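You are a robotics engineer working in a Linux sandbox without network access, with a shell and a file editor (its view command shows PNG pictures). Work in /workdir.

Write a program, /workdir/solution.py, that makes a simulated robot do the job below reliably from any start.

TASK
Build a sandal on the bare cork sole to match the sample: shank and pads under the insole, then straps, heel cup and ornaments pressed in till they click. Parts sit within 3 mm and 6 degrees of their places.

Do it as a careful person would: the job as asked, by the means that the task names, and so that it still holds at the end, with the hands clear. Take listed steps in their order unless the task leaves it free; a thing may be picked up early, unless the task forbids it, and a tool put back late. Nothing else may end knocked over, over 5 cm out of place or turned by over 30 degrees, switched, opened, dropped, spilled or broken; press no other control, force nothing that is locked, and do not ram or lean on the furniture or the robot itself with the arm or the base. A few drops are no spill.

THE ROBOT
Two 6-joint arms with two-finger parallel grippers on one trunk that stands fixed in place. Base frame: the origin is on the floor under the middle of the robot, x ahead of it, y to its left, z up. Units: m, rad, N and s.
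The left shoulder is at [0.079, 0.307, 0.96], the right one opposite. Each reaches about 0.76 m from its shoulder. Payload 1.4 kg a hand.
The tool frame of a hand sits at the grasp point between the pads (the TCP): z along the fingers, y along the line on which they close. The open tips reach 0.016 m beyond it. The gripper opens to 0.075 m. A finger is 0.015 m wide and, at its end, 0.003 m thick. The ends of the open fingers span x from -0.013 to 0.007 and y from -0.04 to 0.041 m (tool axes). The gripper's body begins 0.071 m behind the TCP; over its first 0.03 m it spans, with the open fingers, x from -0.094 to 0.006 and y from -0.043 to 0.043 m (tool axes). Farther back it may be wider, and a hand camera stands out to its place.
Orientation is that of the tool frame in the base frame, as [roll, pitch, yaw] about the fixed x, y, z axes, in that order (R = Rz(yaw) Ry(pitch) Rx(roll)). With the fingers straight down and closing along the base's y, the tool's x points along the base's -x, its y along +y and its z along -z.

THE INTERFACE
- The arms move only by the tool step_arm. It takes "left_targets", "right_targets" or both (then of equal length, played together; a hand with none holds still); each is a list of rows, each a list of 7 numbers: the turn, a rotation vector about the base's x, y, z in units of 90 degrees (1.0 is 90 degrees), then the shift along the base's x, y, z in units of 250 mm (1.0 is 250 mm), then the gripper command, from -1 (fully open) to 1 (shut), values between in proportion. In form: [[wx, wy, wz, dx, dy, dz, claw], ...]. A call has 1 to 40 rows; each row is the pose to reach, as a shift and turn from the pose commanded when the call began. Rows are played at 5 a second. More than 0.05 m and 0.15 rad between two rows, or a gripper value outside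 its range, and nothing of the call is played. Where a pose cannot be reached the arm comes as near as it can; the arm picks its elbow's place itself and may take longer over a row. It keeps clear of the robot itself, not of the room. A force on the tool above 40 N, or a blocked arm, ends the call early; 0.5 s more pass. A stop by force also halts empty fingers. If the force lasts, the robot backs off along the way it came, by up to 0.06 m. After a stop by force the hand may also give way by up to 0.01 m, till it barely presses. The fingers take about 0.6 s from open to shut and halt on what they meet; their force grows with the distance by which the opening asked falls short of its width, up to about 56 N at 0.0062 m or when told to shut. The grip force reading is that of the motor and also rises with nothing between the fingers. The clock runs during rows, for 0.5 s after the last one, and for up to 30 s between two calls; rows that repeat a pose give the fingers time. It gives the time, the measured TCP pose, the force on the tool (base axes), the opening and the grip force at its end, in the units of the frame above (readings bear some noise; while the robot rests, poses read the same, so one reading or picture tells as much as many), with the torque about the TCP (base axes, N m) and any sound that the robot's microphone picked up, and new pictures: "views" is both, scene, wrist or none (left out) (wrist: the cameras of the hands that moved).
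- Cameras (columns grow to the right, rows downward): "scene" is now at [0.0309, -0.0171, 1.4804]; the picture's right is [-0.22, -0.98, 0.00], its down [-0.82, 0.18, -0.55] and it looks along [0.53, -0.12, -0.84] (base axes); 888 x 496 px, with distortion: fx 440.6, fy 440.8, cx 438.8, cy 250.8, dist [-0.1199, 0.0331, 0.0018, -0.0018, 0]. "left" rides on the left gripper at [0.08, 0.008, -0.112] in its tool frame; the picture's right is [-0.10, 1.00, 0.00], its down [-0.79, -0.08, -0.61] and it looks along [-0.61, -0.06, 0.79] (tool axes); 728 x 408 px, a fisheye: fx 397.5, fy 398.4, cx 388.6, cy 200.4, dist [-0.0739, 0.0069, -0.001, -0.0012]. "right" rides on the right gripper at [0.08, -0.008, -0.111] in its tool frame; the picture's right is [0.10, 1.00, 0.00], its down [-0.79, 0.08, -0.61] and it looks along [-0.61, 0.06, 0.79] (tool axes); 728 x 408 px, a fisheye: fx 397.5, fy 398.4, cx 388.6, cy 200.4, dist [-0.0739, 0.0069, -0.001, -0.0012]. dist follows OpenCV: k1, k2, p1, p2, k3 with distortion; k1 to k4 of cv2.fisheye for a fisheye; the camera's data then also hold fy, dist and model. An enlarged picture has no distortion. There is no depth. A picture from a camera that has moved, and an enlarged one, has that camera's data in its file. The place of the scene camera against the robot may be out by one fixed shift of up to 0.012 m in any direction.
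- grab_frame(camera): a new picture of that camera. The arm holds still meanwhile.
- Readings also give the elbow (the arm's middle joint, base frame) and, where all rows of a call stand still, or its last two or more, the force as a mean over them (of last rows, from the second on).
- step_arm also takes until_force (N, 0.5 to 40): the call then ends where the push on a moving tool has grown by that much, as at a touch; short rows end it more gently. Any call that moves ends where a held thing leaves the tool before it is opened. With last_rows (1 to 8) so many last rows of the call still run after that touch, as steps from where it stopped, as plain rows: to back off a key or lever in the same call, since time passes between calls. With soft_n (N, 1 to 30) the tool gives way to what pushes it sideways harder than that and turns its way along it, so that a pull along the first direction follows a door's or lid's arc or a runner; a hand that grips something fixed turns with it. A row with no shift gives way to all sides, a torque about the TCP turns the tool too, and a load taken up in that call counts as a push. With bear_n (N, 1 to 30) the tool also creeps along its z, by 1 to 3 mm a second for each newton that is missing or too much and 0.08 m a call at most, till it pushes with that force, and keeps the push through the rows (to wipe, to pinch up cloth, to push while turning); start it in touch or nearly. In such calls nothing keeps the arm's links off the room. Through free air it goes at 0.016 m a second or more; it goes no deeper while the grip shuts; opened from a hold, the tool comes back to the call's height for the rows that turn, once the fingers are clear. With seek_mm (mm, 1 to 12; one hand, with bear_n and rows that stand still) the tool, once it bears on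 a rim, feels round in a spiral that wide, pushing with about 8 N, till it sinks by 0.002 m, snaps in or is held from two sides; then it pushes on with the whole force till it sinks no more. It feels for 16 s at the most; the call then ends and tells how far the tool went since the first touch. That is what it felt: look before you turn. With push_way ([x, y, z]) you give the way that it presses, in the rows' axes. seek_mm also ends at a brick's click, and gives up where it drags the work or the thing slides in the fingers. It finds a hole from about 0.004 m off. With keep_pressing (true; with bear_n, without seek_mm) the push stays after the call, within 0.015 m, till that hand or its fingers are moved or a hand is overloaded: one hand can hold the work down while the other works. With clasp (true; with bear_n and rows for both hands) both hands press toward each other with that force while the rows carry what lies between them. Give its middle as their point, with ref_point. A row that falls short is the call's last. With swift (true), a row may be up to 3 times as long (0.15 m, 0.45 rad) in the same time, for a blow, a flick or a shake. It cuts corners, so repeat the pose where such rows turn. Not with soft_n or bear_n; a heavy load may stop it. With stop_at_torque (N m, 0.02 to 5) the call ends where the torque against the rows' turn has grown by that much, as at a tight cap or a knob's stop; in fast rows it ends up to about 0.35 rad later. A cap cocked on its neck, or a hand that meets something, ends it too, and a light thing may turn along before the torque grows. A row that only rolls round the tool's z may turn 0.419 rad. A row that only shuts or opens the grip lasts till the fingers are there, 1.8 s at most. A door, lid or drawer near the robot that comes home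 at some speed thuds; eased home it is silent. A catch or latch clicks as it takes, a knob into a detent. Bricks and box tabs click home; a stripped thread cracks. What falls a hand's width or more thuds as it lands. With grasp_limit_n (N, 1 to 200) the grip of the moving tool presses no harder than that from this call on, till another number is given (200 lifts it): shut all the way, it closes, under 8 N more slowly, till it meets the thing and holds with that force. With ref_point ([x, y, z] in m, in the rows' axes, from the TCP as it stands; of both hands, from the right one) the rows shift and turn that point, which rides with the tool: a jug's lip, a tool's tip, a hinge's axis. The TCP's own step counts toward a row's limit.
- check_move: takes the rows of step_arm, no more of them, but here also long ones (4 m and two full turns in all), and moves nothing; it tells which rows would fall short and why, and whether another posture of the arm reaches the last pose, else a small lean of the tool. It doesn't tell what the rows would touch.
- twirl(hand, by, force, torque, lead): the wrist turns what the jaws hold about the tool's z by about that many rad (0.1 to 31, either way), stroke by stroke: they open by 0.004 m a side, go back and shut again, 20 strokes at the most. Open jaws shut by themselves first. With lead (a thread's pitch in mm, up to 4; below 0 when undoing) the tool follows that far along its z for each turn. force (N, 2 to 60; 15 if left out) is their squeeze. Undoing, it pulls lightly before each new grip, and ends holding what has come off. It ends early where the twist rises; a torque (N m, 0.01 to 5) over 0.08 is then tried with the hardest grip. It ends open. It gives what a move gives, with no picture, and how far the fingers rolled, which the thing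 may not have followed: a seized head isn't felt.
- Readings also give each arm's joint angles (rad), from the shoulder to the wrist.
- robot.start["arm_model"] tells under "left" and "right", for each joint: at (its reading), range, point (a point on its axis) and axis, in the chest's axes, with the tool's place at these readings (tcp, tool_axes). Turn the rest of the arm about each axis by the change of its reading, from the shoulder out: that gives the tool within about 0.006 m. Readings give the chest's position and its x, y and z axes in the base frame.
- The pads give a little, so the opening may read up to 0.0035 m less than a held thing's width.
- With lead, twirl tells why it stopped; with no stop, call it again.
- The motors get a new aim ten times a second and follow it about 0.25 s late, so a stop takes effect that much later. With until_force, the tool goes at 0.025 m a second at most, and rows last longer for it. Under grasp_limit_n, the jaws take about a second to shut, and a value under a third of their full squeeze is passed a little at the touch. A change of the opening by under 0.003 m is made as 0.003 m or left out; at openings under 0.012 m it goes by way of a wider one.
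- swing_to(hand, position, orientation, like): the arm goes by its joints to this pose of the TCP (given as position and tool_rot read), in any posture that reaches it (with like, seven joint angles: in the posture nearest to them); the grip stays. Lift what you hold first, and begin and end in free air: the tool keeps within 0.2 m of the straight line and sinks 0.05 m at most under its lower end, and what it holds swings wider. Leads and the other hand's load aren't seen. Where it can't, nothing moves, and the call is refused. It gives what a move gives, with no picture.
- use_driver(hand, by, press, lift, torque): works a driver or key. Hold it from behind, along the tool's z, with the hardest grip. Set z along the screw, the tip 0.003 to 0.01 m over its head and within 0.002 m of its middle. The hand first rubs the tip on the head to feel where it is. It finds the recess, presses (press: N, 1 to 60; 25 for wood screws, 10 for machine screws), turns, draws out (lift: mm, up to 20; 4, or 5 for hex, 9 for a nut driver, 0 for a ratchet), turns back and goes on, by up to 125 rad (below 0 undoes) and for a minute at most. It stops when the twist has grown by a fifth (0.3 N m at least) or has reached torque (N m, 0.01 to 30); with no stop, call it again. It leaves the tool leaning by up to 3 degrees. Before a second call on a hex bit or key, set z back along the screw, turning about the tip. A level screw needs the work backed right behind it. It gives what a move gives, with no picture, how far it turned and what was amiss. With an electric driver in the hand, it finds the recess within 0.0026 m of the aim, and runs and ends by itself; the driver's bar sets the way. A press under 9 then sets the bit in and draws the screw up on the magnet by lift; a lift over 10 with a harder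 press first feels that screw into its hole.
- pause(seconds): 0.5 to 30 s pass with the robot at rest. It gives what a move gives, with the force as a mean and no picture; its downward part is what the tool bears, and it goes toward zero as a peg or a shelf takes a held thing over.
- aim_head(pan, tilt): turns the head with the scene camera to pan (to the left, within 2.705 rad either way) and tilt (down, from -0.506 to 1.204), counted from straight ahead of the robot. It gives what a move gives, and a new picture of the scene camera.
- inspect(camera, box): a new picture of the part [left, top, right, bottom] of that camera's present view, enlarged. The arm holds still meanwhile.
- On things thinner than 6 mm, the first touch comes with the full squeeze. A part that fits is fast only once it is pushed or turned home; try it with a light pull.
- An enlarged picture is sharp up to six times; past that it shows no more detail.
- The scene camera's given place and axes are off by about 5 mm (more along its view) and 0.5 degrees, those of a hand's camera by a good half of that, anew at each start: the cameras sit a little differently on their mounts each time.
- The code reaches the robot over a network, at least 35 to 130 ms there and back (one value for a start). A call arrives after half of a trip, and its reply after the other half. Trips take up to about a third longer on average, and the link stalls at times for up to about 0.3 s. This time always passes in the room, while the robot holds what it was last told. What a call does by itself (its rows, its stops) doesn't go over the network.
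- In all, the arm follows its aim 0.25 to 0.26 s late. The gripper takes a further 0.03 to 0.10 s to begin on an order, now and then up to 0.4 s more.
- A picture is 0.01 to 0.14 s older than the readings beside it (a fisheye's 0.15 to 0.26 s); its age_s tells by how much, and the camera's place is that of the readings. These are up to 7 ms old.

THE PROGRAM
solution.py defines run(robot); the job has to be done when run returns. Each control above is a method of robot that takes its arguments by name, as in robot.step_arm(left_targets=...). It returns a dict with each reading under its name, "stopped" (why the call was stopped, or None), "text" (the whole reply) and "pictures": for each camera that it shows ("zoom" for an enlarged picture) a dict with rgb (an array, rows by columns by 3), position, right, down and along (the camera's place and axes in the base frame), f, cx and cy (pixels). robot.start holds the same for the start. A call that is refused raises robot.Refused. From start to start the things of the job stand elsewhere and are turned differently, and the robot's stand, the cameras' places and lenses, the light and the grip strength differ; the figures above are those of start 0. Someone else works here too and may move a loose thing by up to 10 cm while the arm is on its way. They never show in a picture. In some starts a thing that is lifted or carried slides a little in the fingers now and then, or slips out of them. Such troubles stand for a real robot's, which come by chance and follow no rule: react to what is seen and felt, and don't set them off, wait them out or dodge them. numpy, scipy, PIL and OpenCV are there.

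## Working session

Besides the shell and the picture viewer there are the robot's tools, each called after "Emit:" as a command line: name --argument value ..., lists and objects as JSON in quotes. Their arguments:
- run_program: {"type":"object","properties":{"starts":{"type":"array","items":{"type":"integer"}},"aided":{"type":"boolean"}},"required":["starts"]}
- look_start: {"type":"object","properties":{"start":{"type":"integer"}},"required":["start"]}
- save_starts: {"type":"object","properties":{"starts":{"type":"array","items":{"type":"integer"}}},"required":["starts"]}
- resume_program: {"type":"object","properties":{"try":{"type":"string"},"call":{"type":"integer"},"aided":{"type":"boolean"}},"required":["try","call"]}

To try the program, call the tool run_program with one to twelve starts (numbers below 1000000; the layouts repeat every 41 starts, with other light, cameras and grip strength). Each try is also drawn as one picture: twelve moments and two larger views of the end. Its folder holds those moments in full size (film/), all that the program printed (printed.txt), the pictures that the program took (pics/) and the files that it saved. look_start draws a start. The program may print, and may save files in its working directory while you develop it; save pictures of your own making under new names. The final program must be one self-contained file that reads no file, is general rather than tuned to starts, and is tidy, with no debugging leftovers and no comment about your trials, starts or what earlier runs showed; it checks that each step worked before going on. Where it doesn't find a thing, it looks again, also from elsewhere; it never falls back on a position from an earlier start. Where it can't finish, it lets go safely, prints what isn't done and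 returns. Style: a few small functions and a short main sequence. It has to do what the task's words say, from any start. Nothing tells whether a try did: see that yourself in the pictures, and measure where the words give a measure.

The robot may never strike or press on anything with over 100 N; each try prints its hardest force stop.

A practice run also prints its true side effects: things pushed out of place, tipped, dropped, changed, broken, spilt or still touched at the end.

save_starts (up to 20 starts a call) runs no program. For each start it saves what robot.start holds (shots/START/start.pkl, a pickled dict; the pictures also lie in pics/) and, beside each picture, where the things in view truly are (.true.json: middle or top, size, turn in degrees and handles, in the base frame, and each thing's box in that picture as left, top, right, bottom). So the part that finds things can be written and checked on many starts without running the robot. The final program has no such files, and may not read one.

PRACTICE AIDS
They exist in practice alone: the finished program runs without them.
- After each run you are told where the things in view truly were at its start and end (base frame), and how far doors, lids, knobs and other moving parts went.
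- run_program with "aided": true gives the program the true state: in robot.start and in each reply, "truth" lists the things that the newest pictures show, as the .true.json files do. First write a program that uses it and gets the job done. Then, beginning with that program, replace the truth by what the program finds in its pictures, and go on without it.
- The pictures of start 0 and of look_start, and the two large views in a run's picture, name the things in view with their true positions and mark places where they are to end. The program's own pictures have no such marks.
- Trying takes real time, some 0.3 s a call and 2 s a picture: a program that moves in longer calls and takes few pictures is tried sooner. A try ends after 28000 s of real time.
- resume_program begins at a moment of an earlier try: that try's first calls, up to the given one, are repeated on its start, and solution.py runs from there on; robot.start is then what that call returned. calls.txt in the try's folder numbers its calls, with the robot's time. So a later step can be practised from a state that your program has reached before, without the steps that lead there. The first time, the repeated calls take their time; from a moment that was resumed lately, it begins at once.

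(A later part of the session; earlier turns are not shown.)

View /workdir/v/m.png

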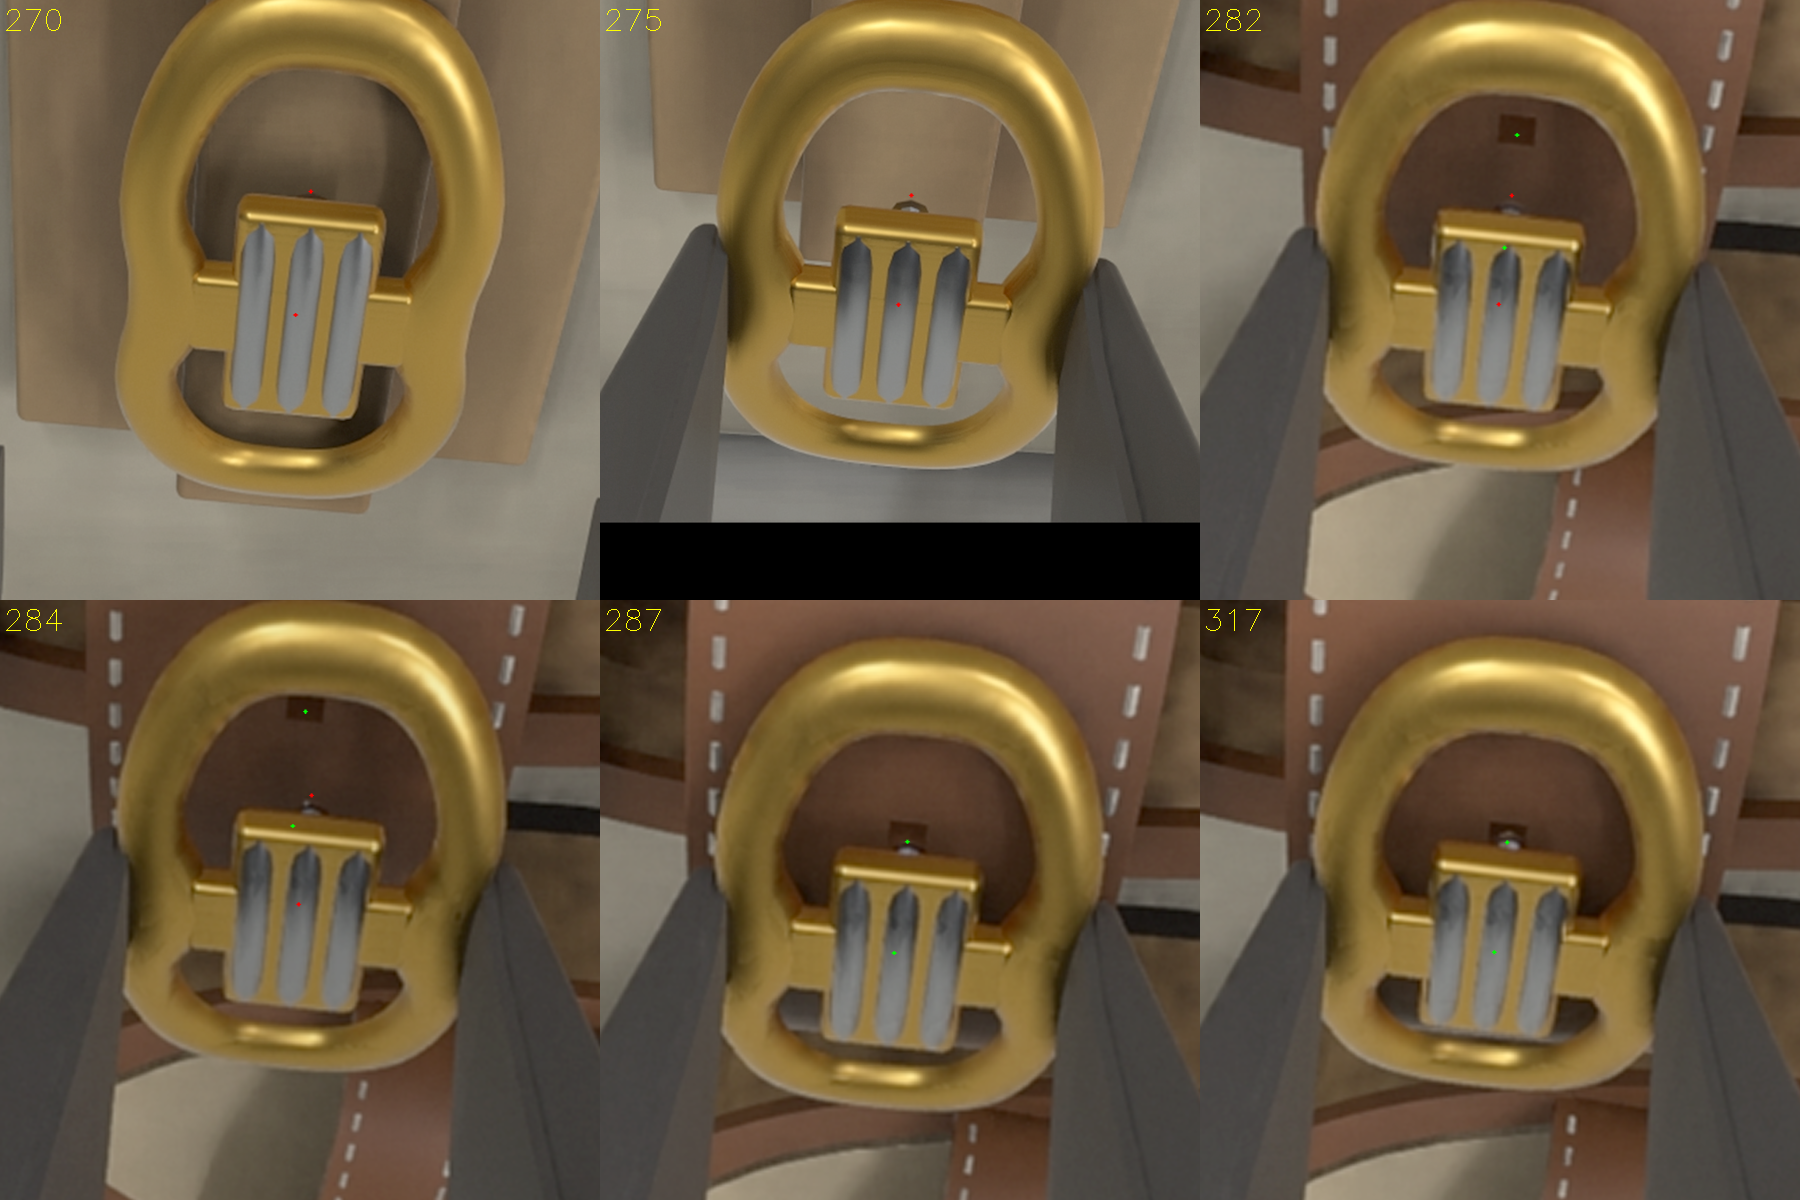

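```bash
cd /workdir && ls && wc -l src/*.py
```

```text
__pycache__
build.py
dev
ed.py
lg.py
mont.py
pics
runs
shots
sol.py
solution.py
src
start0
tr.sh
v
  208 src/10_geom.py
  183 src/20_models.py
  187 src/30_vision.py
  180 src/40_find.py
  175 src/50_arm.py
  261 src/60_plan.py
  192 src/70_bench.py
   94 src/80_work.py
  222 src/85_fit.py
   55 src/90_main.py
 1757 total
```

```bash
cd /workdir && cat src/10_geom.py src/20_models.py
```

```text
import copy
import functools
import itertools

import cv2
import numpy as np
from scipy import ndimage, sparse
from scipy.interpolate import CubicSpline
from scipy.optimize import least_squares
from scipy.spatial.transform import Rotation

MM = 0.001
UP = np.array([0.0, 0.0, 1.0])


# ---------------------------------------------------------------- geometry

def turn(axis, angle):
    """Rotation matrices about axis 0, 1 or 2."""
    angle = np.asarray(angle, float)
    i, j = (axis + 1) % 3, (axis + 2) % 3
    R = np.zeros(angle.shape + (3, 3))
    R[..., axis, axis] = 1
    R[..., i, i] = R[..., j, j] = np.cos(angle)
    R[..., j, i] = np.sin(angle)
    R[..., i, j] = -np.sin(angle)
    return R


def pose(R=np.eye(3), p=(0, 0, 0)):
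    R, p = np.asarray(R, float), np.asarray(p, float)
    T = np.zeros(np.broadcast_shapes(R.shape[:-2], p.shape[:-1]) + (4, 4))
    T[..., :3, :3], T[..., :3, 3], T[..., 3, 3] = R, p, 1
    return T


def shift(*p):
    return pose(p=np.ravel(p))


def inv(T):
    Rt = T[..., :3, :3].swapaxes(-1, -2)
    return pose(Rt, -(Rt @ T[..., :3, 3:])[..., 0])


def apply(T, points):
    return points @ T[..., :3, :3].swapaxes(-1, -2) + T[..., None, :3, 3]


def unit(v):
    return v / (np.linalg.norm(v, axis=-1, keepdims=True) + 1e-12)


def few(points):
    return points[::max(1, len(points) // 150)]


def rotvec(R):
    return Rotation.from_matrix(R[..., :3, :3]).as_rotvec()


def gap(A, B):
    """Shift and turn (6 numbers, in the parent's axes) that take pose B to pose A."""
    return np.r_[A[:3, 3] - B[:3, 3], rotvec(A[:3, :3] @ B[:3, :3].T)]


def nudged(T, d):
    return pose(Rotation.from_rotvec(d[3:]).as_matrix() @ T[:3, :3], T[:3, 3] + d[:3])


# ---------------------------------------------------------------- solids

TABLE, LEATHER, CORK, PIT, BLACK, BEIGE, WOOD, GOLD, SILVER, STEEL, BLUE, GREEN, FINGER, SHADE, CARD, THREAD = range(16)
TONES = np.array([
    (0, 0, 0), (-0.26, 0.52, 0.21), (-0.12, 0.29, 0.21), (-0.2, 0.29, 0.2), (-0.47, 0.1, 0.02), (0.04, 0.08, 0.08),
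    (-0.15, 0.24, 0.2), (-0.16, 0.28, 0.65), (-0.02, -0.05, -0.1), (-0.08, -0.07, -0.14), (-0.11, -0.84, -0.5),
    (-0.14, -0.58, 0.54), (-0.36, -0.04, -0.13), (-0.41, 0.52, 0.29), (0.11, -0.035, -0.07), (0.05, 0.03, 0)], np.float32)


def area_vector(loop):
    return np.cross(loop, np.roll(loop, -1, axis=0)).sum(0) / 2


def loft(rings, material, caps=True):
    """Faces of the solid that runs through these rings of points (mm)."""
    rings = np.asarray(rings, float)
    sides = np.stack([rings[:-1], np.roll(rings[:-1], -1, 1), np.roll(rings[1:], -1, 1), rings[1:]], 2)
    loops = list(sides.reshape(-1, 4, 3)) + [rings[0][::-1], rings[-1]]
    way = 1 if sum(area_vector(loop) @ loop.mean(0) for loop in loops) > 0 else -1
    return [(material, [loop[::way]]) for loop in (loops if caps else loops[:-2])]


def level(outline, z):
    return np.c_[outline, np.full(len(outline), z)]


def prism(outline, low, high, material, caps=True):
    return loft([level(outline, low), level(outline, high)], material, caps)


def pit(outline, low, high, material):
    """Walls of a hollow."""
    return [(material, [loop[::-1]]) for _, (loop,) in prism(outline, low, high, material, caps=False)]


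def flat(outline, z, material, holes=()):
    loop = level(outline, z)
    return [(material, [loop[::1 if area_vector(loop)[2] > 0 else -1]] + [level(h, z) for h in holes])]


def oblong(w, h, x=0, y=0, r=0, steps=4):
    corners = np.array([[1, 1], [-1, 1], [-1, -1], [1, -1]]) * [w / 2 - r, h / 2 - r] + [x, y]
    if not r:
        return corners
    a = (np.arange(4)[:, None] + np.linspace(0, 1, steps + 1)) * np.pi / 2
    return (corners[:, None] + r * np.stack([np.cos(a), np.sin(a)], -1)).reshape(-1, 2)


def circle(r, x=0, y=0, n=24):
    a = np.arange(n) * 2 * np.pi / n
    return np.c_[x + r * np.cos(a), y + r * np.sin(a)]


def lathe(profile, material, n=24, x=0):
    return loft([level(circle(r, x, 0, n), z) for r, z in profile], material)


def curve(points, count):
    """A smooth line through the points."""
    run = np.r_[0, np.cumsum(np.linalg.norm(np.diff(points, axis=0), axis=1))]
    return CubicSpline(run, points)(np.interp(np.linspace(0, len(run) - 1, count), np.arange(len(run)), run))


def moved(faces, T):
    return [(m, [loop @ T[:3, :3].T + T[:3, 3] / MM for loop in loops]) for m, loops in faces]


def loop_normals(loop):
    return unit(np.roll(loop, -1, 0) - np.roll(loop, 1, 0))[:, ::-1] * [1, -1]


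def normals_of(line):
    d = unit(np.gradient(line, axis=0))
    return np.c_[d[:, 1], -d[:, 0]]


class Solid:
    """Flat faces with their colours, and the edges where they meet."""

    def __init__(self, faces):
        self.faces = faces
        self.material = np.array([m for m, _ in faces])
        self.normal = unit(np.array([area_vector(loops[0]) for _, loops in faces]))
        self.anchor = np.array([loops[0].mean(0) for _, loops in faces]) * MM
        loops = [(f, loop) for f, (_, ls) in enumerate(faces) for loop in ls]
        ends = np.concatenate([np.stack([loop, np.roll(loop, -1, 0)], 1) for _, loop in loops])
        owner = np.concatenate([np.full(len(loop), f) for f, loop in loops])
        ids = np.unique(ends.reshape(-1, 3).round(4) + 0.0, axis=0, return_inverse=True)[1].reshape(-1, 2)
        _, self.first, edge = np.unique(np.sort(ids, 1), axis=0, return_index=True, return_inverse=True)
        self.ends = ends[self.first] * MM
        self.sides = np.stack([owner[self.first]] * 2, 1)
        self.sides[edge.ravel(), 1] = owner
        self.rims = sparse.csr_matrix((np.ones(len(owner), np.float32), (owner, edge.ravel())))
        a, b = self.sides.T
        self.sharp = (a == b) | (self.material[a] != self.material[b]) | ((self.normal[a] * self.normal[b]).sum(1) < 0.8)
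        self.points = np.unique(self.ends.reshape(-1, 3), axis=0)
        self.low, self.high = self.points.min(0), self.points.max(0)
        self.middle = (self.low + self.high) / 2
        self.radius = np.linalg.norm(self.points - self.middle, axis=1).max()

    def skin(self):
        """Points on the surface, about a millimetre apart, and their materials."""
        points, materials = [], []
        for (material, loops), n in zip(self.faces, self.normal):
            u = unit(loops[0][1] - loops[0][0])
            axes = np.stack([u, np.cross(n, u)])
            plane = [(loop - loops[0][0]) @ axes.T for loop in loops]
            low, size = plane[0].min(0), np.ptp(plane[0], axis=0) + 1e-6
            cells = np.ceil(size).astype(int)
            mask = cv2.fillPoly(np.zeros(cells[::-1] + 1, np.uint8),
                                [np.rint((p - low) / size * cells).astype(np.int32) for p in plane], 1)
            points.append((np.argwhere(mask)[:, ::-1] * size / cells + low) @ axes + loops[0][0])
            materials.append(np.full(len(points[-1]), material))
        points = np.concatenate(points)
        keep = np.unique(np.rint(points / 0.9).astype(int) @ [1, 1000, 1000000], return_index=True)[1]
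        return points[keep] * MM, np.concatenate(materials)[keep]

    def hit(self, T, rays):
        """Depth and face met by each ray (x, y at depth 1) of a camera in whose frame this lies at T."""
        depth, face = np.full(len(rays), np.inf), np.full(len(rays), -1)
        ends = apply(T, self.ends)
        if ends[..., 2].max() < 0.02:
            return depth, face
        ends = (ends[..., :2] / np.maximum(ends[..., 2:], 0.005)).astype(np.float32)
        near = np.flatnonzero(((rays >= ends.min((0, 1))) & (rays <= ends.max((0, 1)))).all(1))
        (x0, y0), (x1, y1) = ends.transpose(1, 2, 0)[..., None]
        x, y = rays[near].T.astype(np.float32)
        crossed = ((y0 > y) != (y1 > y)) & (((x1 - x0) * (y - y0) > (y1 - y0) * (x - x0)) == (y1 > y0))
        normal = self.normal @ T[:3, :3].T
        offset = (normal * apply(T, self.anchor)).sum(1)
        front = np.flatnonzero(offset < 0)
        f, r = np.nonzero((self.rims[front] @ crossed.astype(np.float32)).astype(np.int8) & 1)
        f, r = front[f], near[r]
        z = np.abs(offset[f] / ((normal[f, :2] * rays[r]).sum(1) + normal[f, 2] + 1e-12))
        order = np.argsort(-z)
        depth[r[order]], face[r[order]] = z[order], f[order]
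        return depth, face


# ---------------------------------------------------------------- the things, measured in mm

TOP, FLOOR, TAB, PIN = 34.0, 31.1, 9.5, 5.2
OUTLINE = curve(np.array([
    (-0.7, -127.8), (-17.9, -122.3), (-26.6, -115.2), (-33.3, -104.1), (-37.2, -87.1), (-39.5, -59.7),
    (-41.7, -30.8), (-45.9, -1.4), (-48.9, 26.0), (-48.6, 48.6), (-44.4, 71.7), (-37.4, 91.2), (-27.2, 107.4),
    (-15.2, 119.1), (-3.3, 125.3), (8.7, 127.0), (18.4, 125.1), (28.0, 118.5), (37.1, 106.7), (44.6, 89.0),
    (48.3, 68.9), (49.0, 44.9), (45.8, 20.4), (40.3, -9.2), (37.3, -34.7), (37.0, -63.7), (35.6, -88.6),
    (31.9, -104.3), (25.2, -115.3), (16.5, -122.4), (-0.7, -127.8)]), 91)[:-1]
SLOTS = {"heel cup": (-0.78, -82.0, 32.23, 10), "instep strap": (-2.0, -22.5, 34.94, 20),
         "wide strap": (-1.6, 29.7, 41.95, 28), "toe strap": (2.39, 73.8, 39.95, 12)}
POCKETS = {"shank": (oblong(14, 90), -1.62, -17.57, 6), "heel pad": (circle(17.85, n=32), -0.61, -90.86, 9),
           "forefoot pad": (oblong(52, 30, r=12), 0.38, 53.74, 9)}
ARCHES = {
    "toe strap": [(40.0, 9.5), (38.9, 16.3), (35.6, 22.1), (29.9, 27.0), (21.6, 30.7), (11.6, 33.1), (0, 34.0)],
    "wide strap": [(42.0, 9.5), (40.8, 23.1), (37.6, 33.5), (32.2, 41.7), (24.2, 47.5), (13.7, 50.6), (0, 51.8)],
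    "instep strap": [(35.0, 9.5), (34.3, 29.3), (32.0, 46.4), (28.1, 59.8), (25.6, 64.7), (22.5, 68.6),
                     (18.7, 71.2), (14.2, 72.9), (0, 74.0)]}
STITCHES = {"toe strap": (24, 4.44), "wide strap": (31, 4.37), "instep strap": (39, 4.4)}
CUP_WALL = [(32.6, 45.2, 28.9), (31.7, 36.9, 37.2), (30.4, 27.9, 43.8), (27.9, 19.6, 48.8), (23.7, 12.3, 52.4),
            (17.2, 5.9, 55.2), (9.1, 1.9, 56.8), (0, 0.1, 57.3)]


def mirrored(half):
    half = np.array(half, float)
    other = half[-2::-1].copy()
    other[:, 0] *= -1
    return np.r_[half, other]


def inset(by, from_slots):
    """The sole's outline drawn in by so much, with a notch where a slot comes near."""
    line = OUTLINE + by * loop_normals(OUTLINE)
    for x, y, half, width in SLOTS.values():
        ends = y + np.array([-1, 1]) * (width / 2 + 3 + from_slots)
        for side, end in itertools.product((-1, 1), ends):
            after = np.roll(line, -1, 0)
            i = np.flatnonzero(((line[:, 1] > end) != (after[:, 1] > end)) & (line[:, 0] * side > 0))[0]
            cuts = [line[i] + (after[i] - line[i]) * (end + d - line[i, 1]) / (after[i, 1] - line[i, 1])
                    for d in (0.01 * side, -0.01 * side)]
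            if abs(cuts[0][0] - x) > half - 2 - from_slots:
                line = np.insert(line, i + 1, cuts, axis=0)
        beside = (line[:, 1] > ends[0]) & (line[:, 1] < ends[1])
        line[beside, 0] = x + np.clip(line[beside, 0] - x, 2 + from_slots - half, half - 2 - from_slots)
    return line


def sole_faces():
    slots = [oblong(10.8, 3.8, -0.75, -122.4)]
    slots += [oblong(3.8, width + 0.8, x + side * half, y) for x, y, half, width in SLOTS.values() for side in (-1, 1)]
    pockets = [(shape * (1 + 1.15 / np.ptp(shape, axis=0)) + [x, y], FLOOR - depth)
               for shape, x, y, depth in POCKETS.values()]
    recess = inset(8.6, 0)
    faces = prism(OUTLINE, 0, 5.1, BLACK, False) + prism(OUTLINE, 5.1, 31, CORK, False)
    faces += prism(OUTLINE, 31, TOP, LEATHER, False) + flat(OUTLINE, TOP, LEATHER, [recess] + slots)
    faces += pit(recess, FLOOR, TOP, SHADE) + flat(recess, FLOOR, CORK, [shape for shape, _ in pockets])
    for slot in slots:
        faces += pit(slot, 24, TOP, SHADE) + flat(slot, 24, SHADE)
    for shape, low in pockets:
        faces += pit(shape, low, FLOOR, PIT) + flat(shape, low, PIT)
    return faces


def pad_faces(name, material):
    shape, _, _, depth = POCKETS[name]
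    return loft([level(shape - by * loop_normals(shape), z) for by, z in ((0.9, 0), (0, 0.9), (0, depth - 0.9), (0.9, depth))], material)


def tab_faces(width, x, y=0.0, angle=0.0):
    rings = [level(oblong(1.2, width - 2.8), 0), level(oblong(3, width), 2), level(oblong(3, width), TAB - 0.001)]
    return moved(loft(rings, LEATHER), pose(turn(2, angle), [x * MM, y * MM, 0]))


def arch_of(name):
    line = curve(mirrored(ARCHES[name]), 2 * len(mirrored(ARCHES[name])) - 1)
    normals = normals_of(line)
    normals[[0, -1]] = (1, 0), (-1, 0)
    return line, normals


def strap_faces(name):
    width, (line, normals) = SLOTS[name][3], arch_of(name)
    rings = [[(x + i * nx * 1.48, j * (width / 2 + 2.95), z + i * nz * 1.48) for i, j in oblong(2, 2)]
             for (x, z), (nx, nz) in zip(line, normals)]
    return loft(rings, LEATHER) + tab_faces(width, line[0, 0]) + tab_faces(width, -line[0, 0])


def stitch_faces(name):
    (count, pitch), line = STITCHES[name], curve(mirrored(ARCHES[name]), 400)
    line += 1.55 * normals_of(line)
    run = np.r_[0, np.cumsum(np.linalg.norm(np.diff(line, axis=0), axis=1))]
    along, across = oblong(2.5, 0.9).T
    at = run[-1] / 2 + pitch * (np.arange(count)[:, None] - (count - 1) / 2) + along
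    return [(THREAD, [np.c_[x, side * (SLOTS[name][3] / 2 + 0.8) - across, z]])
            for x, z in zip(*(np.interp(at, run, v) for v in line.T)) for side in (-1, 1)]


def cup_faces():
    wall = curve(mirrored(CUP_WALL), 29)
    rings = [[(*(point[:2] + i * normal * 1.35), z) for i, z in ((1, TAB), (-1, TAB), (-1, point[2]), (1, point[2]))]
             for point, normal in zip(wall, normals_of(wall))]
    return loft(rings, LEATHER) + tab_faces(10, 32.23, 40.4) + tab_faces(10, -32.23, 40.4) + tab_faces(10, 0, 0, np.pi / 2)


def stud_faces(radius, dome, pin, material):
    cap = [(dome * np.cos(a), 11 + 3.1 * np.sin(a)) for a in np.radians([0, 25, 50, 72])]
    return (lathe([(0.6 * pin, 0), (pin, 1.2), (pin, PIN - 0.001)], material, 12)
            + lathe([(radius, PIN), (radius, 10.5)] + cap, material))


def buckle_faces():
    half = mirrored([(25.5, 0), (24.7, 5.2), (20.8, 9.1), (14.2, 11.5), (8.0, 11.7), (0, 10.7)])
    line, a = curve(np.r_[half, -half[1:]], 41)[:-1], np.arange(12) * np.pi / 6
    plan = line[:, None] + 2.6 * np.cos(a)[:, None] * loop_normals(line)[:, None]
    rings = np.dstack([plan, 6 + 2.05 * np.sin(a) - 4 * (plan[..., 0] / 25) ** 2])
    faces = loft(np.r_[rings, rings[:1]], GOLD, False) + prism(oblong(22, 11.5), PIN, 7.8, GOLD)
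    faces += prism(oblong(8.7, 18), PIN + 0.1, 7.5, GOLD) + prism(oblong(20, 9.5), 7.81, 8.4, STEEL)
    return faces + sum((lathe([(0.3, 0.2), (1.4, 1.6), (1, 2.3), (1, PIN - 0.01)], STEEL, 12, x) for x in (-7, 7)), [])


def stand_faces():
    posts = prism(circle(6, 0, 7, 12), 6.01, 18, WOOD) + prism(circle(5, 0, 45, 12), 6.01, 18, WOOD)
    return prism(oblong(50, 150), 0, 6, WOOD) + prism(oblong(18, 64, 0, -38), 6.01, 18, WOOD) + posts


def sign_faces():
    card = np.array([(-19.5, -45, 2), (-1.1, -45, 48), (-1.1, 45, 48), (-19.5, 45, 2)])
    return loft([[(-20, y, 0), (20, y, 0), (0, y, 50)] for y in (-48, 48)], WOOD) + [(CARD, [card])]


def seat(x, y, z):
    return shift(x * MM, y * MM, z * MM)


def on_strap(name):
    return SEATS[name] @ seat(0, 0, ARCHES[name][-1][1] + 1.5 - PIN)


SEATS = {name: seat(x, y, FLOOR - depth) for name, (_, x, y, depth) in POCKETS.items()}
SEATS["insole"] = seat(0, 0, FLOOR)
SEATS.update({name: seat(*SLOTS[name][:2], TOP - TAB) for name in ARCHES})
SEATS["heel cup"] = seat(-0.77, -122.4, TOP - TAB)
CARRIERS = {"small stud": "toe strap", "buckle": "wide strap", "large stud": "instep strap"}
SEATS.update({name: on_strap(strap) for name, strap in CARRIERS.items()})

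FACES = {"shank": prism(POCKETS["shank"][0], 0, 6, STEEL), "heel pad": pad_faces("heel pad", BLUE),
         "forefoot pad": pad_faces("forefoot pad", GREEN)}
FACES.update({name: strap_faces(name) for name in ARCHES})
FACES.update({
    "sole": sole_faces(), "insole": prism(inset(9.6, 1), 0, 4, BEIGE), "heel cup": cup_faces(),
    "small stud": stud_faces(7, 5.1, 2.1, GOLD), "large stud": stud_faces(11, 8, 3, SILVER), "buckle": buckle_faces(),
    "stand": stand_faces(), "block": prism(oblong(50, 30), 0, 12, WOOD), "rest": prism(oblong(30, 220), 0, 14, WOOD),
    "sign": sign_faces()})


@functools.lru_cache(maxsize=20)
def sandal(parts):
    """The sole with these parts in their places."""
    shown = [name for name in parts if name not in POCKETS or "insole" not in parts]
    return Solid(FACES["sole"] + [face for name in shown for face in moved(FACES[name], SEATS[name])])


FACES["sample"] = [(m, [loop[::-1] * [-1, 1, 1] for loop in loops]) for m, loops in sandal(tuple(SEATS)).faces]
SOLIDS = {name: Solid(faces) for name, faces in FACES.items()}
CLOSE_UP = {**SOLIDS, **{name: Solid(FACES[name] + stitch_faces(name)) for name in ARCHES}}

FINGER_RINGS = [(16, 4.2, -3.8, 0.1, 1.8), (15.5, 6, -5.4, 0.1, 2.7), (2, 6, -17.7, 0.1, 5.2), (-11.4, 6.1, -29.9, 0.9, 7.6),
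                (-24.3, 6.2, -41, 1.6, 12.9), (-47.6, 6.3, -63, 3, 22.6), (-62, 6.4, -90, 3.6, 25)]


def tips(opening):
    """Corners of the pads' ends in the tool frame; they reach a little beyond what shows of the fingers."""
    return np.array([(x, y * (opening / 2 + 3), 17.2) for x in (-7.7, 7.7) for y in (-1, 1)]) * MM


@functools.lru_cache(maxsize=40)
def fingers(opening):
    """Both fingers in the tool frame, at this opening in mm."""
    return Solid(sum((loft([[(x, side * (opening / 2 + y), z)
                             for x, y in ((front, inner), (front, outer), (back, min(outer, inner + 3)), (back, inner))]
                            for z, front, back, inner, outer in FINGER_RINGS], FINGER) for side in (-1, 1)), []))
```

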